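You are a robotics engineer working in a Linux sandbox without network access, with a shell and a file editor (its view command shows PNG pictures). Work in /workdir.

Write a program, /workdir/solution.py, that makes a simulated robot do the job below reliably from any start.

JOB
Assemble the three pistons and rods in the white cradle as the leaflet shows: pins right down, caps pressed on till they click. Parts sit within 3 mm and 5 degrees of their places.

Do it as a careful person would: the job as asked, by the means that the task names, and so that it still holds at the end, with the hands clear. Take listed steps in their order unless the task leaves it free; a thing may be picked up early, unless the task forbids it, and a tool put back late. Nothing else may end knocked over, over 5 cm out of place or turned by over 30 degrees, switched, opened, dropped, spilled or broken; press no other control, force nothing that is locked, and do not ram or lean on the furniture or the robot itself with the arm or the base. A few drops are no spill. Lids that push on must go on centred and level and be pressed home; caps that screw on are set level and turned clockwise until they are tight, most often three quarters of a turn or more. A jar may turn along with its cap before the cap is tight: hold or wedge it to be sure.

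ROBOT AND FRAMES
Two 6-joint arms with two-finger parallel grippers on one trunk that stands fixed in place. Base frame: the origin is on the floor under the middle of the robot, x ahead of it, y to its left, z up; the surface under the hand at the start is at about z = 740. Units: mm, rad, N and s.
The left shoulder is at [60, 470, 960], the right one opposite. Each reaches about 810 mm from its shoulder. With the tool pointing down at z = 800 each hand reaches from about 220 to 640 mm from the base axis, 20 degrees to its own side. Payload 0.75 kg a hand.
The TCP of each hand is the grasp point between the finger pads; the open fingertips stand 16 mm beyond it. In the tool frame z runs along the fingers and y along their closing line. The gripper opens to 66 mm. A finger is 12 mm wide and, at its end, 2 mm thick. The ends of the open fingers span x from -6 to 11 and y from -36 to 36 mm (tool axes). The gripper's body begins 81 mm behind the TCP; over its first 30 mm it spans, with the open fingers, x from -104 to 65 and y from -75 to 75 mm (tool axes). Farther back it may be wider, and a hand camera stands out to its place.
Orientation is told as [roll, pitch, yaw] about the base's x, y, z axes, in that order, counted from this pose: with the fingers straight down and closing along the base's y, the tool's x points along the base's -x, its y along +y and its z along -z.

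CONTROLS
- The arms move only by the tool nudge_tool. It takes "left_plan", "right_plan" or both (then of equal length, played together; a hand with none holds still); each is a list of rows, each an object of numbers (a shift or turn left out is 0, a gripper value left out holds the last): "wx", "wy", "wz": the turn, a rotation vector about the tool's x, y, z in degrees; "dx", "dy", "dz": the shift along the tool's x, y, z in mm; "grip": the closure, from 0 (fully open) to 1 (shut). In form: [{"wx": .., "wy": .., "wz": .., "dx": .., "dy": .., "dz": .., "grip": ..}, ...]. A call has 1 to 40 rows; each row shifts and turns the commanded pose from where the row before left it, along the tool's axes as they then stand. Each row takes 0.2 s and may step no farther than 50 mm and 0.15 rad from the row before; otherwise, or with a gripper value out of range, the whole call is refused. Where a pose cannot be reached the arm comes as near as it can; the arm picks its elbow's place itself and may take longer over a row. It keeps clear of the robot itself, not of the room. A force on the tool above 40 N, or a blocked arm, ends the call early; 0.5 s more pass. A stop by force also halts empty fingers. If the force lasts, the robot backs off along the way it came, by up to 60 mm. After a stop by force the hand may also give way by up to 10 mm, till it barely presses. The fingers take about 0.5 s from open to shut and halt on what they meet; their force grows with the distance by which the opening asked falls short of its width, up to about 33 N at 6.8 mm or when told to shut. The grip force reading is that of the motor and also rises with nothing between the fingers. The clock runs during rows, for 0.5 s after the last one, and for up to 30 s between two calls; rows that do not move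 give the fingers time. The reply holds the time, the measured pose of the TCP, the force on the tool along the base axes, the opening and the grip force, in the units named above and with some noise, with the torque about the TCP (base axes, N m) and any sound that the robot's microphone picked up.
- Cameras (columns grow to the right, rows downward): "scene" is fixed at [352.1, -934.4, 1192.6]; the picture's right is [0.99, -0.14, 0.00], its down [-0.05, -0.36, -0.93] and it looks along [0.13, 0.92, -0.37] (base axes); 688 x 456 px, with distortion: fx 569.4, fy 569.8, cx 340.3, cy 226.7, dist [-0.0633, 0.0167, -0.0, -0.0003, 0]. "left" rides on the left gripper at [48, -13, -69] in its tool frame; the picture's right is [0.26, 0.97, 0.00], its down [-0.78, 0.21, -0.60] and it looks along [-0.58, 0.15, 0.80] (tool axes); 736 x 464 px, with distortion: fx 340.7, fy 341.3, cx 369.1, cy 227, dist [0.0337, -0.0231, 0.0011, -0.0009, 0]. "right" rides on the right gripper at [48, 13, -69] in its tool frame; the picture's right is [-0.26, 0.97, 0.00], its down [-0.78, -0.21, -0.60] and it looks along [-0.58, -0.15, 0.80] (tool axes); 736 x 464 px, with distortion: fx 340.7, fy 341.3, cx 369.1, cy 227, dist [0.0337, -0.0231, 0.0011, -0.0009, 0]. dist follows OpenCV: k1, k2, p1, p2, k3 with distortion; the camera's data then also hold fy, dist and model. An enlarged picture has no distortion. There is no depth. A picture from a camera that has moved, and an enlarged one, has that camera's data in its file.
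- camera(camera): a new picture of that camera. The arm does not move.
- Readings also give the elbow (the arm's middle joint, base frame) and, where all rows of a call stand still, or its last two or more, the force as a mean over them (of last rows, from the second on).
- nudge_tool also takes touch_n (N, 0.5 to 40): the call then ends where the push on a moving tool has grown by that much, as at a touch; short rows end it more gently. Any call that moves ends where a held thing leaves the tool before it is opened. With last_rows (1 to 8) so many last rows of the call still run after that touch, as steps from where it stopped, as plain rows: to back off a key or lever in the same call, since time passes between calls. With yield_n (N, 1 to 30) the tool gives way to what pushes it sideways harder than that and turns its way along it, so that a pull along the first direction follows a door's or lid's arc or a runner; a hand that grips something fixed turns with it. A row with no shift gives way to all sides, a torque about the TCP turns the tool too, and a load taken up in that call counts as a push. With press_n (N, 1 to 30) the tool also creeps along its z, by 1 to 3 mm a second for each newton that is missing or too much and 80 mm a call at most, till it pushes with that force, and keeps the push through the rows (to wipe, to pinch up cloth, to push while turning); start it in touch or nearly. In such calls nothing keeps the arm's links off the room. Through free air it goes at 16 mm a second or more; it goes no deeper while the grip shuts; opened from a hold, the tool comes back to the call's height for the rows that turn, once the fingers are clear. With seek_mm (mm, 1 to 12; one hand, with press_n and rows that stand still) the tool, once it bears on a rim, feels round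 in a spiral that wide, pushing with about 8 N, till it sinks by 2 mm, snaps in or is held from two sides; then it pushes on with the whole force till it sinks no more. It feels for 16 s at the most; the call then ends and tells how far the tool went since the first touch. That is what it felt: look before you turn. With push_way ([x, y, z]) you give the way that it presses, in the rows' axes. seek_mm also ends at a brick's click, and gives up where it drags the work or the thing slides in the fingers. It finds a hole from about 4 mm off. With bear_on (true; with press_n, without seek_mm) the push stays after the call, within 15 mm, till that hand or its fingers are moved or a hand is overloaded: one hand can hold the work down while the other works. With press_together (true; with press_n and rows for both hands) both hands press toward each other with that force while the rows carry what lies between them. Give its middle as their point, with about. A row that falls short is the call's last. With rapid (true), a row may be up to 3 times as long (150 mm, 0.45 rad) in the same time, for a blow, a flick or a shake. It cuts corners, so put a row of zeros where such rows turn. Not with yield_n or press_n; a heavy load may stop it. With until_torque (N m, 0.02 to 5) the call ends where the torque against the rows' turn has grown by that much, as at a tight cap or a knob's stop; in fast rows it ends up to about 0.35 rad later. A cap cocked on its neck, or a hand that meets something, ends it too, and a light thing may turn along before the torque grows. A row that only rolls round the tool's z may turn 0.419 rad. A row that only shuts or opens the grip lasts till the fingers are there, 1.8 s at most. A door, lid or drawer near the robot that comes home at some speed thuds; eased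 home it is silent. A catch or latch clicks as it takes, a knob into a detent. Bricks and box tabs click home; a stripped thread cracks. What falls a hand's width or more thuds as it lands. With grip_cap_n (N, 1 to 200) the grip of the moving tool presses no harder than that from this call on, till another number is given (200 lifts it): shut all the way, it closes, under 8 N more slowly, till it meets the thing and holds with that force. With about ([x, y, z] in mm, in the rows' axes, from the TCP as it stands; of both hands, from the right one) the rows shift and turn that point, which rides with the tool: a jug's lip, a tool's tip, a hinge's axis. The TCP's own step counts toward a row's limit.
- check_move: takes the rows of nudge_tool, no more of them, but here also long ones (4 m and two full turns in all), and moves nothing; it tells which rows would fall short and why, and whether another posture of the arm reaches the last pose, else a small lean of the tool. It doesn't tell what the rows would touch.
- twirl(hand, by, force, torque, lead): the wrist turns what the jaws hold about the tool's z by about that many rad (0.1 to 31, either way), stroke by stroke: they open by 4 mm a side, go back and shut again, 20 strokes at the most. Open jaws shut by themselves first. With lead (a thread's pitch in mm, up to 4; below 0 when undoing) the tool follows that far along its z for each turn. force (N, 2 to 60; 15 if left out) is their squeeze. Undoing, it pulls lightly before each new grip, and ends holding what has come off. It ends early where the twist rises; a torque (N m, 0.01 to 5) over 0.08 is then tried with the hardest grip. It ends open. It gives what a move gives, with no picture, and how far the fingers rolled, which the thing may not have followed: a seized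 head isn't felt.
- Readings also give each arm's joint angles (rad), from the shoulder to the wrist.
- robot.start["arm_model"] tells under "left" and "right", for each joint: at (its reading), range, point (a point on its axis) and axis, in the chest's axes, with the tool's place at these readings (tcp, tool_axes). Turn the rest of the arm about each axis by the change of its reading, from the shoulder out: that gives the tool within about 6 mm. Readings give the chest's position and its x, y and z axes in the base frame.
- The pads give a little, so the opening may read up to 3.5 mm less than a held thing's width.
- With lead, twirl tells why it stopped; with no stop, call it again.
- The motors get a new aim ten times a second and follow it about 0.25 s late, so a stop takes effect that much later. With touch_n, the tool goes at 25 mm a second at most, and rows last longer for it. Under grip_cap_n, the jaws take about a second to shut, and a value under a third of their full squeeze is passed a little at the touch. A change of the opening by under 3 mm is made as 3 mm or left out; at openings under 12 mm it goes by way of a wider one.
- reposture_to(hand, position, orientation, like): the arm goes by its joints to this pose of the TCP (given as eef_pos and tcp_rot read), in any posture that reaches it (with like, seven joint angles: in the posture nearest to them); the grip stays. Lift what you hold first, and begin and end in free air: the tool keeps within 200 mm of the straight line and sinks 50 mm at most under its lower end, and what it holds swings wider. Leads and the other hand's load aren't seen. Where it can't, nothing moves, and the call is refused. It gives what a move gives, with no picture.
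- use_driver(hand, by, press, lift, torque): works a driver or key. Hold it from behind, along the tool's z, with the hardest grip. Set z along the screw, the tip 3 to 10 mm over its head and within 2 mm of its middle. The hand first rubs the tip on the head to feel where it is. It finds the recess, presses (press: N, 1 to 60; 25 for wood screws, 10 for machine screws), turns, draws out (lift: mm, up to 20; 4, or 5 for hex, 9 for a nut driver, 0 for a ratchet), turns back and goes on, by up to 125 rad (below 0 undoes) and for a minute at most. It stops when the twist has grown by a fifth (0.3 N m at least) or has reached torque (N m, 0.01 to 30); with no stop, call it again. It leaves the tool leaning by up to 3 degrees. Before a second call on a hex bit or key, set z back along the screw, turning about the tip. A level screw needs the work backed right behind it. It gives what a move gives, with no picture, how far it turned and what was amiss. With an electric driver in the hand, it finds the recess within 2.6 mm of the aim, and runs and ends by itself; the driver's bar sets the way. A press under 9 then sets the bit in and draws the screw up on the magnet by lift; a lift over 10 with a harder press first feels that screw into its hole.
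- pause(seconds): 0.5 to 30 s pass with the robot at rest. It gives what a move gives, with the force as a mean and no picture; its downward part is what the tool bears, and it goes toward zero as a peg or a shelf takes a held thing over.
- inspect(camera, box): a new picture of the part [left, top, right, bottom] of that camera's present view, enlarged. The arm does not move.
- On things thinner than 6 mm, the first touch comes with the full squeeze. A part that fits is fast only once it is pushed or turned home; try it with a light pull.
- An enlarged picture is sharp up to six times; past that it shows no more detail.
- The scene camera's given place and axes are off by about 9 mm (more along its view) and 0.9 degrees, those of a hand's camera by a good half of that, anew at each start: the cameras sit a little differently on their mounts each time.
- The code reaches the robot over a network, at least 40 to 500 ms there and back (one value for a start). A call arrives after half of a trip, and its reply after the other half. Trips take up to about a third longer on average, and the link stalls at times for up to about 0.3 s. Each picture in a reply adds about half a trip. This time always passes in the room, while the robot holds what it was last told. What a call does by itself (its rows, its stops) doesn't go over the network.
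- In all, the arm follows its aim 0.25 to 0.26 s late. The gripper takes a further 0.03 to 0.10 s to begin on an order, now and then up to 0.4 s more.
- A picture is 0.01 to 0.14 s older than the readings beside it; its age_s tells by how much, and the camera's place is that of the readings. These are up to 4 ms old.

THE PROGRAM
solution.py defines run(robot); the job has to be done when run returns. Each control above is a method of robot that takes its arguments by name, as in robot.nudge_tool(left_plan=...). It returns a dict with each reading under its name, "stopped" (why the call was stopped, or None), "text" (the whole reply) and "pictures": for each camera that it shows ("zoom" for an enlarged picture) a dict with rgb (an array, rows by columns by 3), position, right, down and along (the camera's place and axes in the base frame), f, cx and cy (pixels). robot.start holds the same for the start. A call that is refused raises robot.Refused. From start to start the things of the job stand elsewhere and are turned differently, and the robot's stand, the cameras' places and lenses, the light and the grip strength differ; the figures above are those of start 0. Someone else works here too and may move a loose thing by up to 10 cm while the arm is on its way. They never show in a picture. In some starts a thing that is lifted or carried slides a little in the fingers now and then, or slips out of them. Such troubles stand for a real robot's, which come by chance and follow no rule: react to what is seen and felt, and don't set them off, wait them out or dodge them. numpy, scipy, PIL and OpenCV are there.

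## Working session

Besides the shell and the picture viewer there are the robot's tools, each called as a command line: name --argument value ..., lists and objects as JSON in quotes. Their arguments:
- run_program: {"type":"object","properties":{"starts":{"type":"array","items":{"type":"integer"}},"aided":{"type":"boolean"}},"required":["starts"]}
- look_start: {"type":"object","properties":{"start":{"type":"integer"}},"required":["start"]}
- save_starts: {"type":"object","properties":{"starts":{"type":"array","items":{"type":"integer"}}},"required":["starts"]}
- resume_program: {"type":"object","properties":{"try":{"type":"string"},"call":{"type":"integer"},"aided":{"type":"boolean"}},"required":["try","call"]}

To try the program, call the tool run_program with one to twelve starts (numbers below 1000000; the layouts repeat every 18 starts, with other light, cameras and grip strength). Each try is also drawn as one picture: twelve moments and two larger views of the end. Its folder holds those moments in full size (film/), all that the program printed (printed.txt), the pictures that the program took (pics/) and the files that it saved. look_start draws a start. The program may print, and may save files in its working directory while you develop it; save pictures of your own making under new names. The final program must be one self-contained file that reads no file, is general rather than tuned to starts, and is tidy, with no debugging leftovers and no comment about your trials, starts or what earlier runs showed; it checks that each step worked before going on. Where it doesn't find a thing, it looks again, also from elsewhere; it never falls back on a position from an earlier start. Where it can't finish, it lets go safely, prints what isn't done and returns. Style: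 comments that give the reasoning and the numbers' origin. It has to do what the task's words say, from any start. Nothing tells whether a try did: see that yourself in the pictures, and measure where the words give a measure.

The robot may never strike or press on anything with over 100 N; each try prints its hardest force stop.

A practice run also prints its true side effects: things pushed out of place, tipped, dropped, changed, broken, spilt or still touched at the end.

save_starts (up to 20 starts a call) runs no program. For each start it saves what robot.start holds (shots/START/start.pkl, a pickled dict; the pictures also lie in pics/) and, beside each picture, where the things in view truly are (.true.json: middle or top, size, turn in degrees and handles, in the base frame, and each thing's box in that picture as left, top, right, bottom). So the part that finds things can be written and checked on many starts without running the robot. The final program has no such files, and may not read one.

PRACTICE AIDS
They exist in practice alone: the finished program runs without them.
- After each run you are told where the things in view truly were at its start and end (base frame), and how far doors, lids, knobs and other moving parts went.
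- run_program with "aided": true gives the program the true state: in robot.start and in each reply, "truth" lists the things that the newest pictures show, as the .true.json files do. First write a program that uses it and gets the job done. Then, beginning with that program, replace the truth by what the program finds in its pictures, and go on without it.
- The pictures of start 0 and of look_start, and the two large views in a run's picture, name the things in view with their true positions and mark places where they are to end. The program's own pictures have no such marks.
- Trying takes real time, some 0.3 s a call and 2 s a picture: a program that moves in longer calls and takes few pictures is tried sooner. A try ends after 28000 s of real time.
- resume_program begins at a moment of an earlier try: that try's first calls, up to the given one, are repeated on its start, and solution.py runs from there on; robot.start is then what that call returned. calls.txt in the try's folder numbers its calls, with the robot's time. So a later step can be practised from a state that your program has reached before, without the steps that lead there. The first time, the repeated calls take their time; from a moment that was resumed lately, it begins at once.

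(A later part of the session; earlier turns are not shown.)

```bash
cd /workdir && cat src/track.py src/pmodels.py src/expbase.py
```

```text
def likeness(rgb, stuff):
    """How well colours (..., 3) suit a material: 0 to 1, by hue alone where the light may change."""
    total = rgb.sum(-1) + 12
    warm, green = (rgb[..., 0] - rgb[..., 2]) / total, (rgb[..., 1] - rgb[..., 0]) / total
    up = lambda v, lo, hi: np.clip((v - lo) / (hi - lo), 0, 1)
    table = [up(total, 90, 170) * (0.5 + 0.5 * up(warm, 0.06, 0.12)),
             up(-warm, -0.22, -0.16) * up(-green, -0.12, -0.06) * up(total, 170, 270),
             up(green, 0.02, 0.08),
             up(-warm, -0.24, -0.14) * up(-green, -0.12, -0.06),
             up(warm, 0.12, 0.2), np.ones_like(warm), up(-total, -420, -300),
             up(warm, 0.08, 0.16), up(-total, -330, -240)]
    return np.choose(np.broadcast_to(stuff, warm.shape), table)


def edge_profiles(view, o, reach):
    """Strength of a fitting edge at each pixel step along the normals of the outline's points."""
    k = np.arange(-reach - 3, reach + 4)
    uv = o['uv'][:, None] + k[None, :, None] * o['n'][:, None]
    I = view.sample(uv)
    G = (I[:, 4:-2] - I[:, 2:-4]) / 2
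    a, b = o['stuff'].T
    w = PALETTE[b] - PALETTE[a]
    plain = (a == b) | (a == SHINY) | (b == SHINY)
    w /= np.linalg.norm(w, axis=1, keepdims=True) + 1e-9
    S = np.where(plain[:, None], np.linalg.norm(G, axis=2), np.maximum((G * w[:, None]).sum(2), 0))
    fit = likeness(I[:, :-6], a[:, None]) * likeness(I[:, 6:], b[:, None]) * view.inside(uv[:, 3:-3], 6)
    return S, fit


def match(view, o, sigma):
    reach = int(np.ceil(2.5 * sigma)) + 2
    S, fit = edge_profiles(view, o, reach)
    k = np.arange(-reach + 1, reach)
    mid, lo, hi = S[:, 1:-1], S[:, :-2], S[:, 2:]
    score = np.where((mid >= lo) & (mid > hi), mid / (mid + 8) * (mid > 2.5), 0) * fit[:, 1:-1]
    j = np.argmax(score * np.exp(-0.5 * (k / (sigma + 0.5)) ** 2), 1)
    i = np.arange(len(j))
    sub = 0.5 * (lo - hi)[i, j] / np.minimum((lo - 2 * mid + hi)[i, j], -1e-6)
    return k[j] + np.clip(sub, -0.5, 0.5), score[i, j]


def skew_rows(view, T, o):
    """d(pixel along the normal) / d(shift, turn in the model's own axes)."""
    P = apply(T, o['P'])
    g = view.f / P[:, 2:] * np.c_[o['n'], -(o['n'] * P[:, :2]).sum(1) / P[:, 2]]
    g = g @ T[:3, :3]
    return np.c_[g, np.cross(o['P'], g)]


def nudge(x): return pose(rotv(x[3:]), x[:3])
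def gap(A, B):
    D = inv(A) @ B
    return np.r_[D[:3, 3], logr(D[:3, :3])]


def fit_pose(views, scene, k, info, sigmas=(12, 8, 5, 3, 2, 1.5, 1, 1), centre=None):
    scene = list(scene)
    model, T = scene[k]
    centre = T if centre is None else centre
    for sigma in sigmas:
        scene[k] = (model, T)
        J, r, w = [], [], []
        for view in views:
            o = outline(view, scene, k)
            if o is None or len(o['uv']) < 3: continue
            d, s = match(view, o, sigma)
            J.append(skew_rows(view, T, o)); r.append(d); w.append(s)
        if not J: return T, info, 0
        J, r, w = np.concatenate(J), np.concatenate(r), np.concatenate(w)
        x, off = np.zeros(6), gap(centre, T)
        for _ in range(6):
            W = w / (1 + ((r - J @ x) / (0.7 * sigma)) ** 2) ** 2 / (10 * sigma ** 2)
            H = J.T @ (J * W[:, None]) + info
            x = np.linalg.solve(H, J.T @ (W * r) - info @ off)
        T = T @ nudge(x)
    return T, H, float(np.mean((w > 0.2) & (np.abs(r - J @ x) < 1.5)))
CR=dict(pitch=92,px0=-172,px1=70,py=138,pz=6,lx0=-165,ly=30.5,lz=28,lipx=-50,lipy=28.2,lipy2=29.7,lipz=2.5,sx0=1,sx1=35,sz=18,sy0=19.5,sy1=28,sy2=33.5,sz2=30,tx0=53,tx1=62,ty=18,tz=33,tcx=4,tcz=6,bx0=-160,bx1=58,br=5,bz=4)
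def cradle_model(p):
    g=type('P',(),p)
    lip=[prism([(g.lipy,g.lz-1),(g.ly,g.lz-1),(g.ly,g.lz+g.lipz),(g.lipy2,g.lz+g.lipz),(g.lipy,g.lz+0.5)],0,g.lx0,g.lipx,WHITE)]
    half=[(g.sy2,g.pz-1),(g.sy2,g.sz2),(g.sy1,g.sz2),(g.sy0,g.sz)]
    lane=[box(g.lx0,0,-g.ly,g.ly,g.pz-1,g.lz,WHITE)]+lip+moved(lip,flip=(1,-1,1))
    lane+=[prism(half+[(-y,z) for y,z in half[::-1]],0,g.sx0,g.sx1,WHITE),
           prism([(g.tx0,g.pz-1),(g.tx1,g.pz-1),(g.tx1,g.tz),(g.tx0+g.tcx,g.tz),(g.tx0,g.tz-g.tcz)],1,-g.ty,g.ty,WHITE)]
    lane=[(np.c_[V[:,:2],np.maximum(V[:,2],g.pz)],F,s) for V,F,s in lane]
    S=[box(g.px0,g.px1,-g.py,g.py,0,g.pz,GREEN)]
    for k in (-1,0,1): S+=moved(lane,(0,k*g.pitch,0))
    for x in (g.bx0,g.bx1):
        for y in (-.5,.5): S.append(lathe([(g.br,g.pz),(g.br-1,g.pz+g.bz)],2,BLACK,(x,y*g.pitch),12))
    return Model(S)
FG=dict(tipz=16,xa=9,xb=-3,x1=19,z1=-27,x2=29,z2=-36,x2b=32,z2b=-43,x2c=29,z2c=-50,x3=20,z3=-54,x4=-30,z4=-40,x5=-24,z5=-52,xv=0,zv=2,x6=12,z6=-28,x7=23,z7=-42,x8=-21,z8=-42,t0=2,ts=33,tm=20,y0=0,toe=4)
def finger_solids(g):
    prof=[(g.xb,g.tipz),(g.xa,g.tipz),(g.x1,g.z1),(g.x2,g.z2),(g.x2b,g.z2b),(g.x2c,g.z2c),(g.x3,g.z3),(g.x3,g.z3+6),(g.x7,g.z7),(g.x6,g.z6),(g.xv,g.zv),(g.x8,g.z8),(g.x8,g.z5),(g.x5,g.z5),(g.x4,g.z4)]
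    inner=at(prof,1,g.y0); inner[:,1]+=g.toe/100*(g.tipz-inner[:,2]); outer=inner.copy(); outer[:,1]=np.minimum(g.t0+g.ts/100*(g.tipz-inner[:,2]),g.tm)
    return [loft([inner,outer],FINGER),box(g.x5,g.x3,4,18,-81,g.z5+2,FINGER)]
def finger_model(p,w):
    S=moved(finger_solids(type('P',(),p)),(0,w/2,0))
    return Model(S+moved(S,flip=(1,-1,1)))
def ring_line(r,axis,h,centre=(0,0),n=32):
    P=at(arc(r,n=n,centre=centre),axis,h); return np.r_[P,P[:1]]
PI=dict(R=29,Rs=29,L=52,fl=19.5,xs=35,py=20.5,pz=9.5,pd=36,hx=23,hr=8,g0=38.5,gp=4.2,gw=1.4)
def piston_model(p):
    g=type('P',(),p)
    a=np.degrees(np.arcsin(g.fl/g.Rs))
    outer=np.r_[arc(g.Rs,-a,a,9),arc(g.Rs,180-a,180+a,9)]
    side=np.c_[np.full(9,g.py),np.linspace(-g.pz,g.pz,9)]
    inner=np.r_[side,-side]
    S=[loft([at(outer,0,0),at(outer,0,g.xs+1),at(inner,0,g.xs+1),at(inner,0,0)],SHINY,True)]
    xs=[g.xs]+[g.g0+i*g.gp+w for i in range(3) for w in (0,g.gw)]+[g.L]
    for i in range(7): S.append(lathe([(g.R,xs[i]),(g.R,xs[i+1])],0,BLACK if i%2 else SHINY,n=36))
    marks=[(ring_line(g.hr,2,s*g.fl,(g.hx,0)),(0,0,s)) for s in (1,-1)]
    return Model(S,marks)
RD=dict(h=8.25,ri=16,rs=17.3,ro=23,w=27.5,bl=14,L=105,eo=12.5,ei=8,sh=7,sw0=10,sw1=7,sy=22,sr=2.6,sl=20,sc=1.2)
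def half_bearing(g):
    a=np.degrees(np.arcsin(g.bl/g.ro))
    o=np.r_[[(g.w,0),(g.w,g.bl)],arc(g.ro,a,180-a,11),[(-g.w,g.bl),(-g.w,0)],arc(g.rs,180,0,15)][:,::-1]
    sh=np.r_[arc(g.rs,0,180,15),arc(g.ri,180,0,15)][:,::-1]
    return [prism(o,2,-g.h,g.h,IRON),prism(sh,2,-g.h,g.h,COPPER)]
def rod_model(p):
    g=type('P',(),p)
    S=half_bearing(g)
    S.append(prism([(19,-g.sw0),(g.L-10,-g.sw1),(g.L-10,g.sw1),(19,g.sw0)],2,-g.sh,g.sh,IRON))
    S.append(lathe([(g.eo,-g.h),(g.eo,g.h),(g.ei,g.h),(g.ei,-g.h)],2,IRON,(g.L,0),24,True))
    for s in (1,-1): S.append(lathe([(g.sr-g.sc,-g.sl),(g.sr,-g.sl+g.sc),(g.sr,1)],0,IRON,(s*g.sy,0),12))
    return Model(S)
CP=dict(h=8.25,ri=16,rs=17.3,ro=23,w=27.5,bl=12,sy=22,hr=3.2)
def cap_model(p):
    g=type('P',(),p)
    marks=[(ring_line(g.hr,0,x,(s*g.sy,0),12),(n,0,0)) for s in (1,-1) for x,n in ((0,1),(-g.bl,-1))]
    return Model(moved(half_bearing(g),flip=(-1,1,1)),marks)
PN=dict(r=7.5,ri=4.3,c=1.2,h=19)
def pin_model(p):
    g=type('P',(),p)
    return Model([lathe([(g.ri,-g.h),(g.r-g.c,-g.h),(g.r,g.c-g.h),(g.r,g.h-g.c),(g.r-g.c,g.h),(g.ri,g.h)],2,SHINY,n=24,ring=True)])
def cam_of(c): return pose(np.c_[c['right'], c['down'], c['along']], c['position'])
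MOUNT={h:pose(Rotation.from_matrix(np.array([[0.2565*s,-0.776,-0.5763],[0.9665,0.206*s,0.1527*s],[0,-0.5965,0.8028]])).as_matrix(),[47.9,-12.6*s,-68.7]) for h,s in SIDE.items()}
class X:
    def __init__(s,robot):
        s.r=robot; s.cmd={}; s.n=0; s.log=[]; s.last=robot.start
        for h in SIDE:
            T=read_pose(robot.start,h); s.repost(h,T)
    def call(s,name,**k):
        r=getattr(s.r,name)(**k); s.n+=1
        if 't' in r: s.last=r
        s.log.append(dict(n=s.n,name=name,args=k,cmd={h:v.copy() for h,v in s.cmd.items()},r={a:b for a,b in r.items() if a!='pictures'},last={a:b for a,b in s.last.items() if a!='pictures'}))
        if r['stopped']: print('STOP',s.n,r['text'])
        return r
    def repost(s,h,T):
        s.cmd[h]=T
        return s.call('reposture_to',hand=h,position=[float(v) for v in T[:3,3]],orientation=[float(v) for v in Rotation.from_matrix(T[:3,:3]@DOWN).as_euler('xyz')])
    def go(s,h,T,grip=None,**k):
        assert wrist_reach(h,T)<604,(h,T[:3,3],wrist_reach(h,T))
        qa,qb=ik(h,s.cmd[h]),ik(h,T)
        n=int(max(1,np.ceil(np.abs(qb-qa).max()/0.07)))
        while True:
            P=[fk(h,qa+(qb-qa)*i/n) for i in range(n+1)]
            rows=[rows_between(a,b,n=1)[0] for a,b in zip(P,P[1:])]
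            if all(np.linalg.norm([r['dx'],r['dy'],r['dz']])<40 and np.linalg.norm([r['wx'],r['wy'],r['wz']])<8 for r in rows): break
            n+=1
        if grip is not None: rows[0]['grip']=grip
        s.cmd[h]=T
        for i in range(0,n,40): r=s.call('nudge_tool',**{h+'_plan':rows[i:i+40]},**k)
        if 'reach' in r['text']: print(r['text'])
        return r
    def grip(s,h,g): return s.call('nudge_tool',**{h+'_plan':[dict(grip=g)]})
    def pic(s,c):
        s.call('pause',seconds=0.5); return s.call('camera',camera=c)
    def zoom(s,c,p,w,T=None):
        k=s.r.start['pictures'][c]
        C=cam_of(k) if c=='scene' else read_pose(s.last,c)@MOUNT[c]
        d=apply(inv(C),p); x=d[:2]/d[2]; r2=x@x; x=x*(1+k['dist'][0]*r2+k['dist'][1]*r2*r2)
        H,W=k['rgb'].shape[:2]; u=k['cx']+k['f']*x[0]; v=k['cy']+k['f']*x[1]
        w=min(W,max(W/6,w*k['f']/d[2])); h=w*H/W
        u=np.clip(u,w/2,W-w/2); v=np.clip(v,h/2,H-h/2)
        return s.call('inspect',camera=c,box=[int(u-w/2),int(v-h/2),int(u+w/2),int(v+h/2)])
    def save(s): pickle.dump(s.log,open('log.pkl','wb'))
```

```bash
cd /workdir && cat lab.py mont.py dry.py exp.py; cat t8.py
```

```text
import json,glob,os
for f in ('kin','mesh','track','pmodels','expbase'): exec(open(f'/workdir/src/{f}.py').read())
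from mont import mont
np.set_printoptions(precision=2,suppress=True,linewidth=170)
def loadview(f):
    c=json.load(open(f.replace('.png','.json'))); c['rgb']=cv2.imread(f)[...,::-1]
    v=View(c); v.name=f; return v
def draw(view,sets,scale=1):
    im=np.ascontiguousarray(np.clip(view.rgb,0,255).astype(np.uint8)[...,::-1])
    if scale!=1: im=cv2.resize(im,None,fx=scale,fy=scale,interpolation=cv2.INTER_CUBIC)
    for uv,col in zip(sets,[(0,0,255),(255,0,0),(255,0,255),(0,255,255),(255,255,0)]*9):
        for u in uv: cv2.circle(im,tuple(((u+.5)*scale*16-8).astype(int)),12,col,-1,cv2.LINE_AA,4)
    return im
def survey(run):
    log={e['n']:e for e in pickle.load(open(run+'/log.pkl','rb'))}
    out=[]
    for f in sorted(glob.glob(run+'/pics/*.png')):
        n=int(os.path.basename(f)[:3])
        if n==0: continue
        v=loadview(f); v.n=n; out.append(v)
    es=[e for e in log.values() if e['name'] in('camera','inspect')]
    assert len(es)==len(out)
    for v,e in zip(out,es): v.cam=e['args']['camera']; v.e=e
    return out
def groups(vs):
    G=[]
    for v in vs:
        for g in G:
            if np.abs(g[0].read-v.read).max()<0.8 and np.abs(g[0].read-v.read)[:3,:3].max()<0.005: g.append(v); break
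        else: G.append([v])
    return G
def bundle(make,par,free,items,sigmas,prior=3.0,sel=None,verbose=True):
    """items: dict(views,T (cam<-model),others,info,T0)."""
    par=dict(par); p0=dict(par); nf=len(free)
    for sigma in sigmas:
        cache={}
        def get(v):
            a=getattr(v,'arg',())
            if a not in cache:
                M=make(par,*a); cache[a]=(M,[(make({**par,k:par[k]+1e-4},*a).raw[:,:2]-M.raw[:,:2])/1e-4 for k in free])
            return cache[a]
        rows=[]
        for it in items:
            J=[];r=[];w=[];it['o']=[]
            for v in it['views']:
                M,dR=get(v)
                o=outline(v,[(M,it['T'])]+it.get('others',[]),0,700)
                if o is None or len(o['uv'])<3: it['o'].append(None); continue
                d,s=match(v,o,sigma); Jp=skew_rows(v,it['T'],o)
                if sel: s=s*sel(o)
                e=M.eid[o['seg']]; f=(M.f0[o['seg']]+M.df[o['seg']]*o['frac'])[:,None]
                Jd=np.array([((D[e,0]*(1-f)+D[e,1]*f)*Jp[:,:3]).sum(1) for D in dR]).T.reshape(len(d),nf)
                J.append(np.c_[Jp,Jd]);r.append(d);w.append(s); o['d']=d;o['s']=s; it['o'].append(o)
            rows.append((np.concatenate(J),np.concatenate(r),np.concatenate(w)) if J else (np.zeros((0,6+nf)),np.zeros(0),np.zeros(0)))
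        n=6*len(items)+nf; x=np.zeros(n)
        for _ in range(6):
            H=np.zeros((n,n));b=np.zeros(n)
            for i,(J,r,w) in enumerate(rows):
                ix=np.r_[6*i:6*i+6,n-nf:n]
                W=w/(1+((r-J@x[ix])/(0.7*sigma))**2)**2/(10*sigma**2)
                H[np.ix_(ix,ix)]+=J.T@(J*W[:,None]); b[ix]+=J.T@(W*r)
                I=items[i]['info']; H[6*i:6*i+6,6*i:6*i+6]+=I; b[6*i:6*i+6]-=I@gap(items[i].setdefault('T0',items[i]['T']),items[i]['T'])
            for j,k in enumerate(free): H[n-nf+j,n-nf+j]+=1/prior**2; b[n-nf+j]-=(par[k]-p0[k])/prior**2
            x=np.linalg.solve(H,b)
        for i,it in enumerate(items): it['T']=it['T']@nudge(x[6*i:6*i+6])
        for j,k in enumerate(free): par[k]+=x[n-nf+j]
    sd=np.sqrt(np.diag(np.linalg.inv(H)))[n-nf:]
    if verbose:
        print(', '.join(f'{k}={par[k]:.2f}({s:.2f})' for k,s in zip(free,sd)))
        print('inl',[ (it['views'][0].n,round(float(np.mean((w>0.2)&(np.abs(r)<1.0))),2)) for it,(J,r,w) in zip(items,rows)])
    return par
def show(items,out,cols=4,scale=0.62,only=None):
    ims=[];lab=[]
    for it in items:
        for v,o in zip(it['views'],it['o']):
            if o is None or (only and v.n not in only): continue
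            ok=(o['s']>0.2)&(np.abs(o['d'])<1)
            ims.append(draw(v,[o['uv'][~ok],o['uv'][ok]])); lab.append(v.n)
    mont(ims,cols,scale,out,lab)
CRP=pickle.load(open('/workdir/cr2.pkl','rb'))[0]; FGP=pickle.load(open('/workdir/fg.pkl','rb'))[0]
CRADLE=cradle_model(CRP); F66=finger_model(FGP,66.)
def sdf(v):
    I=v.smooth; warm=(I[...,0]-I[...,2]); tot=I.sum(2)
    m=((tot<150)|((tot<330)&(warm<12))&(I[...,1]<I[...,0]+8)).astype(np.uint8)
    return m
def fit_mount(vs,h):
    T,H,q=fit_pose(vs,[(F66,inv(MOUNT[h]))],0,np.diag([1/3**2]*3+[1/0.003**2]*3),(24,16,12,8,5,3,2,1.5,1,1))
    return inv(T),q
import sys,cv2,numpy as np
def mont(files,cols,scale,out,labels=None):
    ims=[]
    for i,f in enumerate(files):
        im=cv2.imread(f) if isinstance(f,str) else f
        im=cv2.resize(im,None,fx=scale,fy=scale,interpolation=cv2.INTER_AREA if scale<1 else cv2.INTER_CUBIC)
        if labels: cv2.putText(im,str(labels[i]),(4,16),0,0.5,(0,255,255),1)
        ims.append(im)
    h=max(i.shape[0] for i in ims);w=max(i.shape[1] for i in ims)
    rows=(len(ims)+cols-1)//cols
    M=np.zeros((rows*h,cols*w,3),np.uint8)
    for i,im in enumerate(ims):
        M[i//cols*h:i//cols*h+im.shape[0],i%cols*w:i%cols*w+im.shape[1]]=im
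    cv2.imwrite(out,M)
if __name__=='__main__':
    mont(sys.argv[4:],int(sys.argv[2]),float(sys.argv[3]),sys.argv[1],[f.split('/')[-1] for f in sys.argv[4:]])
import pickle,sys,numpy as np
import solution as S
class R:
    def __init__(s): s.start=pickle.load(open(f'shots/{sys.argv[1] if len(sys.argv)>1 else 0}/start.pkl','rb'))
    def __getattr__(s,n): return lambda **k: dict(s.start)
g=S.X.go
def go(s,h,T,**k):
    q=S.ik(h,T); print(h,np.round(T[:3,3]),round(S.wrist_reach(h,T)),np.round(q,2),'LIMIT' if abs(q[5])>3 else '') if len(sys.argv)>2 or abs(q[5])>3 else 0
    return g(s,h,T,**k)
S.X.go=go
S.run(R())
def run(robot):
    x=X(robot)
    full=lambda h:x.call('inspect',camera=h,box=[0,0,736,464])
    x.go('left',pose(lean(-0.5,0.0,0),[350,450,1000]))
    h='right'
    T=pose(lean(0.5,0.35,0),[480,-40,860]); x.go(h,T); q0=ik(h,T)
    for j in range(6):
        for d in (15,30,45,60,45,30,15,0,-15,-30,-15,0):
            q=q0.copy(); q[j]+=d/1000; x.go(h,fk(h,q)); full(h)
    for h in ('right','left'):
        s=SIDE[h]
        for p,az,t,r in (([400,40,900],.0,0,0),([400,60,840],.6,0.1,0),([440,30,870],.3,.5,0),([500,0,860],.6,.7,0),([560,10,850],.7,.9,0),([600,60,850],.6,.8,0),([540,90,850],.0,.3,0),([520,60,880],.6,.5,.6),([520,60,880],.6,.5,-.6),([500,100,900],.6,.3,1.5),([600,60,900],.6,.7,2.6),([560,0,900],.7,.8,2.6),([500,100,880],.6,.3,1.5),([440,30,870],.3,.5,0),([400,40,900],.0,0,0)):
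            T=pose(lean(-s*az,t,s*r),[p[0],p[1]*s,p[2]])
            while wrist_reach(h,T)>596: T[:2,3]+=[-3,3*s]
            x.go(h,T); full(h)
        x.go(h,pose(lean(0,0.0,0),[350,450*s,1000]))
    x.save()
from lab import *
from scipy.optimize import least_squares
def lever(h,q):
    """horizontal levers about shoulder, elbow, (forearm roll), wrist pitch"""
    a=q[1]+BEND; p=q[1]+q[2]-np.pi/2
    T=fk(h,q); R=rz(-SIDE[h]*q[0]); z=R.T@T[:3,2]
    e=UPPER*np.sin(a); w=FORE*np.cos(p); t=100*z[0]
    Rf=ry(p); ax4=Rf[:,0]; ax5=(Rf@rx(-SIDE[h]*q[3]))[:,1]; g=np.array([0,0,-1.])
    m=np.cross(100*z,g)
    return np.array([0,(e+0.7*w+0.5*t)/400,(0.7*w+0.5*t)/250,-SIDE[h]*m@ax4/100,m@ax5/100,0])
for s in (0,11,4):
    out=pickle.load(open(f'kin{s}.pkl','rb')); D=[o for o in out[72:]+out[:72:12] if o['q']>0.6]
    for o in D: o['qr']=ik(o['h'],o['cam']@inv(MOUNT[o['h']])); o['lv']=lever(o['h'],o['qr'])
    for mode in ('off','off+flex','off+flex+mount','all'):
        def res(x,raw=False):
            W=D[0]['W']@nudge(np.r_[x[:3],0,0,x[3]]); R=[]
            for o in D:
                h=o['h']; y=x[4:28] if h=='right' else x[28:52]
                C=fk(h,o['qr']+y[:6]+y[6:12]*o['lv']+y[18:24]*(o['qr']-[.7,.8,1,0,1,0]))@o['Mt']@nudge(y[12:18])
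                e=gap(o['T'],inv(C)@W)
                if raw: R.append(gap(W@inv(o['T'])@inv(o['Mt']),C@inv(o['Mt']))*[1,1,1,57.3,57.3,57.3]); continue
                L=np.linalg.cholesky(np.linalg.inv(np.linalg.inv(o['H'])+np.diag([.3**2]*3+[.002**2]*3))); R.append(L.T@e)
            if raw: return np.array(R)
            sg=np.r_[[.1]*6,[.05 if 'flex' in mode or mode=='all' else 1e-5]*6,([3]*3+[.02]*3 if 'mount' in mode or mode=='all' else [1e-4]*6),[.02 if mode=='all' else 1e-5]*6]
            return np.r_[np.concatenate(R),x/np.r_[20,20,3,.05,sg,sg]]
        r=least_squares(res,np.zeros(52),x_scale=np.r_[1,1,1,.01,np.tile(np.r_[[.01]*12,1,1,1,[.01]*9],2)]); x=r.x
        print(s,mode,'rms',res(x,True).std(0),'W',x[:3],round(x[3]*57.3,2))
        if mode!='off+flex':
          for y in (x[4:28],x[28:]): print('    off',np.round(y[:6]*1000),'flex',np.round(y[7:11]*1000),'mount',y[12:15],np.round(y[15:18]*1000),'gain',np.round(y[18:]*1000))
```

View /workdir/start0/pics/000_scene.png

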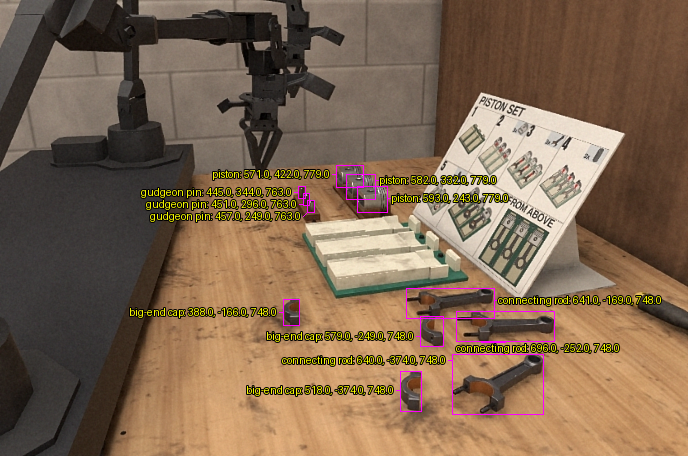

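```bash
cd /workdir && ls runs/007_start0 runs/007_start0/pics runs/005_start0/pics runs/006_start0/pics viz; cat shots/0/pics/000_scene.true.json | head -120; cat t4.py t5.py t6.py
```

```text
runs/005_start0/pics:
000_left.json
000_left.png
000_right.json
000_right.png
000_scene.json
000_scene.png

runs/006_start0/pics:
000_left.json
000_left.png
000_right.json
000_right.png
000_scene.json
000_scene.png
004_right.json
004_right.png
005_zoom.json
005_zoom.png
008_right.json
008_right.png
009_zoom.json
009_zoom.png
010_zoom.json
010_zoom.png
012_right.json
012_right.png
013_zoom.json
013_zoom.png
014_zoom.json
014_zoom.png
019_right.json
019_right.png
020_zoom.json
020_zoom.png
021_zoom.json
021_zoom.png
023_right.json
023_right.png
024_zoom.json
024_zoom.png
025_zoom.json
025_zoom.png
027_right.json
027_right.png
028_zoom.json
028_zoom.png
030_zoom.json
030_zoom.png
032_right.json
032_right.png
033_zoom.json
033_zoom.png
035_right.json
035_right.png
036_zoom.json
036_zoom.png
039_zoom.json
039_zoom.png
040_zoom.json
040_zoom.png
043_zoom.json
043_zoom.png
044_zoom.json
044_zoom.png
046_right.json
046_right.png
047_zoom.json
047_zoom.png
051_left.json
051_left.png
052_zoom.json
052_zoom.png
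053_zoom.json
053_zoom.png
056_left.json
056_left.png
057_zoom.json
057_zoom.png
062_left.json
062_left.png
063_zoom.json
063_zoom.png
064_zoom.json
064_zoom.png
070_left.json
070_left.png
071_zoom.json
071_zoom.png
074_left.json
074_left.png
075_zoom.json
075_zoom.png
076_zoom.json
076_zoom.png
080_left.json
080_left.png
081_zoom.json
081_zoom.png
082_zoom.json
082_zoom.png
085_zoom.json
085_zoom.png
086_zoom.json
086_zoom.png
087_zoom.json
087_zoom.png
088_zoom.json
088_zoom.png
089_zoom.json
089_zoom.png
090_zoom.json
090_zoom.png

runs/007_start0:
calls.txt
film
film.png
log.pkl
pics
printed.txt
solution.py

runs/007_start0/pics:
000_left.json
000_left.png
000_right.json
000_right.png
000_scene.json
000_scene.png
005_right.json
005_right.png
006_zoom.json
006_zoom.png
010_right.json
010_right.png
011_zoom.json
011_zoom.png
012_zoom.json
012_zoom.png
015_right.json
015_right.png
016_zoom.json
016_zoom.png
017_zoom.json
017_zoom.png
024_right.json
024_right.png
025_zoom.json
025_zoom.png
026_zoom.json
026_zoom.png
029_right.json
029_right.png
030_zoom.json
030_zoom.png
031_zoom.json
031_zoom.png
035_right.json
035_right.png
036_zoom.json
036_zoom.png
037_zoom.json
037_zoom.png
040_right.json
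040_right.png
041_zoom.json
041_zoom.png
045_right.json
045_right.png
046_zoom.json
046_zoom.png
049_zoom.json
049_zoom.png
050_zoom.json
050_zoom.png
053_zoom.json
053_zoom.png
054_zoom.json
054_zoom.png
057_right.json
057_right.png
058_zoom.json
058_zoom.png
063_left.json
063_left.png
064_zoom.json
064_zoom.png
065_zoom.json
065_zoom.png
069_left.json
069_left.png
070_zoom.json
070_zoom.png
076_left.json
076_left.png
077_zoom.json
077_zoom.png
078_zoom.json
078_zoom.png
085_left.json
085_left.png
086_zoom.json
086_zoom.png
090_left.json
090_left.png
091_zoom.json
091_zoom.png
092_zoom.json
092_zoom.png
097_left.json
097_left.png
098_zoom.json
098_zoom.png
099_zoom.json
099_zoom.png
102_zoom.json
102_zoom.png
103_zoom.json
103_zoom.png
104_zoom.json
104_zoom.png
105_zoom.json
105_zoom.png
106_zoom.json
106_zoom.png
107_zoom.json
107_zoom.png

viz:
m1.png
m2.png
{"time_s": 0.0, "things": [{"name": "piston", "centre": [571.0, 422.0, 779.0], "size": [58.0, 52.0, 58.0], "yaw": -83.0, "tilt": 0, "foot_top_z": [750.0, 808.0], "box": [336, 165, 363, 187]}, {"name": "connecting rod", "centre": [641.0, -169.0, 748.0], "size": [55.0, 17.0, 138.0], "yaw": -83.0, "tilt": 90, "foot_top_z": [740.0, 757.0], "box": [406, 288, 494, 318]}, {"name": "gudgeon pin", "centre": [445.0, 344.0, 763.0], "size": [15.0, 15.0, 38.0], "yaw": -83.0, "tilt": 0, "foot_top_z": [744.0, 781.0], "box": [298, 186, 305, 198]}, {"name": "piston", "centre": [582.0, 332.0, 779.0], "size": [58.0, 52.0, 58.0], "yaw": -83.0, "tilt": 0, "foot_top_z": [750.0, 808.0], "box": [346, 174, 375, 199]}, {"name": "connecting rod", "centre": [696.0, -252.0, 748.0], "size": [55.0, 17.0, 138.0], "yaw": -97.0, "tilt": 90, "foot_top_z": [740.0, 757.0], "box": [456, 311, 554, 341]}, {"name": "gudgeon pin", "centre": [451.0, 296.0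, 763.0], "size": [15.0, 15.0, 38.0], "yaw": -83.0, "tilt": 0, "foot_top_z": [744.0, 781.0], "box": [303, 193, 309, 205]}, {"name": "piston", "centre": [593.0, 243.0, 779.0], "size": [58.0, 52.0, 58.0], "yaw": -83.0, "tilt": 0, "foot_top_z": [750.0, 808.0], "box": [357, 186, 387, 212]}, {"name": "connecting rod", "centre": [640.0, -374.0, 748.0], "size": [55.0, 17.0, 138.0], "yaw": -62.0, "tilt": 90, "foot_top_z": [740.0, 757.0], "box": [452, 354, 543, 414]}, {"name": "gudgeon pin", "centre": [457.0, 249.0, 763.0], "size": [15.0, 15.0, 38.0], "yaw": -83.0, "tilt": 0, "foot_top_z": [744.0, 781.0], "box": [307, 200, 314, 212]}, {"name": "big-end cap", "centre": [388.0, -166.0, 748.0], "size": [55.0, 17.0, 23.0], "yaw": -94.0, "tilt": 90, "foot_top_z": [740.0, 757.0], "box": [283, 299, 299, 325]}, {"name": "big-end cap", "centre": [579.0, -249.0, 748.0], "size": [55.0, 17.0, 23.0], "yaw": -90.0, "tilt": 90, "foot_top_z": [740.0, 757.0], "box": [420, 316, 443, 346]}, {"name": "big-end cap", "centre": [518.0, -374.0, 748.0], "size": [55.0, 17.0, 23.0], "yaw": -107.0, "tilt": 90, "foot_top_z": [740.0, 757.0], "box": [400, 371, 421, 411]}]}from lab import *
vs=survey('runs/007_start0')
P,Ts=pickle.load(open('cr.pkl','rb'))
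P={k:v*90/92 for k,v in P.items()}; P['lipx']=-55; P['sx0']=0.5
info=np.diag([1/30**2]*3+[1/0.1**2]*3)
items=[]
for g,(n,T) in zip(groups([v for v in vs if v.n in (5,10,11,12,15,16,24,25,26,29,30,31,90,91,97,98,99,102,103,104,105,106,107)]),Ts):
    T=T.copy();T[:3,3]*=90/92; items.append(dict(views=g,T=T,info=info*.01))
P=bundle(cradle_model,P,[k for k in P if k not in('pitch','pz')],items,(3,2,2,1.5,1,1,1,1))
pickle.dump((P,[(it['views'][0].n,it['T']) for it in items]),open('cr2.pkl','wb'))
def search(g,M,W,rng=0.07,sig=(12,8,6,4,3,2,2,1.5)):
    best=(-1,None); T=inv(g[0].read)@W
    for a in np.linspace(-rng,rng,5):
      for b in np.linspace(-rng,rng,5):
        T1,H,q=fit_pose(g[:1],[(M,pose(rotv([a,b,0]))@T)],0,np.diag([1/10**2]*3+[1/0.05**2]*3),sig)
        if q>best[0]: best=(q,T1)
    return best[1]
allv={v.n:v for v in vs}
def items_for(M,lst):
    out=[]
    for ns,W in lst:
        g=[allv[n] for n in ns]; T=search(g,M,W); out.append(dict(views=g,T=T,info=info*.1))
    return out
pw=lambda x,y:pose(rz(np.radians(7)),[x,y,779])@pose(None,[-26,0,0])
I1=items_for(piston_model(PI),[((63,64),pw(582,332)),((63,65),pw(571,422)),((69,70),pw(571,422)),((76,77),pw(582,332)),((76,78),pw(571,422)),((90,92),pw(593,243))])
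P1=bundle(piston_model,PI,[k for k in PI if k not in('R','pd')],I1,(6,5,4,3,3,2,2,1.5,1,1))
rw=lambda x,y,a:pose(rz(np.radians(a+90)),[x,y,748.3])@pose(None,[-49,0,0])
I2=items_for(rod_model(RD),[((15,17),rw(641,-169,-83)),((24,26),rw(641,-169,-83)),((35,36),rw(696,-252,-97)),((35,36),rw(641,-169,-83)),((40,41),rw(640,-374,-62)),((57,58),rw(640,-374,-62))])
P2=bundle(rod_model,RD,[k for k in RD if k not in('w',)],I2,(6,5,4,3,3,2,2,1.5,1,1))
cw=lambda x,y,a:pose(rz(np.radians(a+90)),[x,y,748.3])@pose(None,[11.5,0,0])
I3=items_for(cap_model(CP),[((35,37),cw(579,-249,-90)),((45,46),cw(518,-374,-107)),((10,),cw(388,-166,-94)),((5,),cw(388,-166,-94))])
P3=bundle(cap_model,CP,[k for k in CP if k not in('w',)],I3,(6,5,4,3,3,2,2,1.5,1,1))
pickle.dump((P1,P2,P3,[[(it['views'][0].n,it['T']) for it in I] for I in (I1,I2,I3)]),open('parts.pkl','wb'))
show(I1+I2+I3,'viz/m1.png',only=(64,65,70,77,92,17,41,58,37,46,40,26))
from lab import *
import lab
vs=survey('runs/008_start0')
def sdf(v,thr=None):
    I=v.smooth; warm=(I[...,0]-I[...,2]); tot=I.sum(2)
    m=((tot<150)|((tot<330)&(warm<12))&(I[...,1]<I[...,0]+8)).astype(np.uint8)
    m=cv2.morphologyEx(m,cv2.MORPH_OPEN,np.ones((3,3)))
    n,lb,st,_=cv2.connectedComponentsWithStats(m); m=np.isin(lb,np.flatnonzero(st[:,4]>8000)[1:]).astype(np.uint8)
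    v.sdf=cv2.distanceTransform(1-m,cv2.DIST_L2,5)-cv2.distanceTransform(m,cv2.DIST_L2,5)
def match2(v,o,sigma):
    d=cv2.remap(v.sdf,o['uv'][None,:,0].astype('f'),o['uv'][None,:,1].astype('f'),cv2.INTER_LINEAR)[0]
    sg=np.where(o['stuff'][:,0]==FINGER,1,-1)
    return -d*sg,v.inside(o['uv'],12)*1.0
items=[]
pri=np.diag([1/3**2]*3+[1/0.006**2]*3)
for h in SIDE:
    g=[v for v in vs if v.cam==h]
    for v in g: v.arg=(max(v.e['last'][h+'_gripper_width'],0.01),)
    items.append(dict(views=g,T=inv(MOUNT[h]),info=pri,h=h))
for s in range(1,18):
    for h in SIDE:
        v=loadview(f'shots/{s}/pics/000_{h}.png'); v.n=100+s; v.arg=(66.,)
        items.append(dict(views=[v],T=inv(MOUNT[h]),info=pri,h=h))
for it in items:
    for v in it['views']: sdf(v)
sil=lambda o:(o['stuff'][:,0]!=o['stuff'][:,1])*(o['P'][:,2]>-54)
free=[k for k in FG if k not in('y0','x3','z3','x5')]
m0=lab.match; lab.match=match2
P=bundle(finger_model,FG,free,items,(30,20,20,12,12,8,8,6,6,4,4,3,3),prior=3,sel=sil)
lab.match=m0
P=bundle(finger_model,P,free+['y0'],items,(3,2,2,1.5,1,1),prior=1.5,sel=sil)
G=np.array([gap(MOUNT[it['h']],inv(it['T']))*[1,1,1,57.3,57.3,57.3] for it in items]); print(G[:6],G.mean(0),G.std(0))
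pickle.dump((P,[it['T'] for it in items]),open('fg.pkl','wb'))
show(items,'viz/m1.png',only=(23,26,33,37,40,43,47,50,101,102))
from lab import *
import sys
def truthW(s):
    t=[x for x in json.load(open(f'shots/{s}/pics/000_scene.true.json'))['things'] if x['name']=='piston']
    P=np.array([x['centre'] for x in t]); d=P[0]-P[2]; a=np.arctan2(-d[0],d[1])
    return pose(rz(a),[*P[1][:2],740])@pose(None,[-8,-289,0])
for s in (0,11,4):
    vs=survey(f'runs/009_start{s}'); W=truthW(s); out=[]
    for h in ('right','left'):
        g=[v for v in vs if v.cam==h]
        Mt,q=fit_mount(g[-15::5],h); print(s,h,gap(MOUNT[h],Mt)*[1,1,1,57.3,57.3,57.3],q)
        corr=np.eye(4)
        for i,v in enumerate(g):
            best=(-1,None)
            for a,b in [(0,0)]+[(a,b) for a in (-.06,0,.06) for b in (-.06,0,.06)]:
                T0=pose(rotv([a,b,0]))@inv(read_pose(v.e['last'],h)@corr@Mt)@W
                T1,H,q=fit_pose([v],[(CRADLE,T0),(F66,inv(Mt))],0,np.diag([1/30**2]*3+[1/0.1**2]*3),(12,8,6,4,3,2,1.5,1,1) if (i==0 or i>=len(g)-15) else (4,2,1.5,1,1))
                if q>best[0]: best=(q,T1,H)
                if q>0.68: break
            tool=W@inv(best[1])@inv(Mt); corr=inv(read_pose(v.e['last'],h))@tool
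            out.append(dict(h=h,n=v.n,q=best[0],T=best[1],H=best[2],Mt=Mt,W=W,read=read_pose(v.e['last'],h),cam=v.read,qr=read_q(v.e['last'],h),cmd=v.e['cmd'][h],F=v.e['last'][h+'_ft_force']))
    print(np.round([o['q'] for o in out],2)[-32:])
    pickle.dump(out,open(f'kin{s}.pkl','wb'))
```

```bash
cd /workdir && P=runs/007_start0/pics && python3 mont.py viz/m1.png 3 0.8 $P/016_zoom.png $P/017_zoom.png $P/041_zoom.png $P/046_zoom.png $P/064_zoom.png $P/070_zoom.png $P/077_zoom.png $P/086_zoom.png $P/091_zoom.png && python3 mont.py viz/m2.png 3 0.8 $P/102_zoom.png $P/103_zoom.png $P/104_zoom.png $P/105_zoom.png $P/106_zoom.png $P/107_zoom.png $P/098_zoom.png $P/099_zoom.png $P/085_left.png
```

```text
(no output)
```

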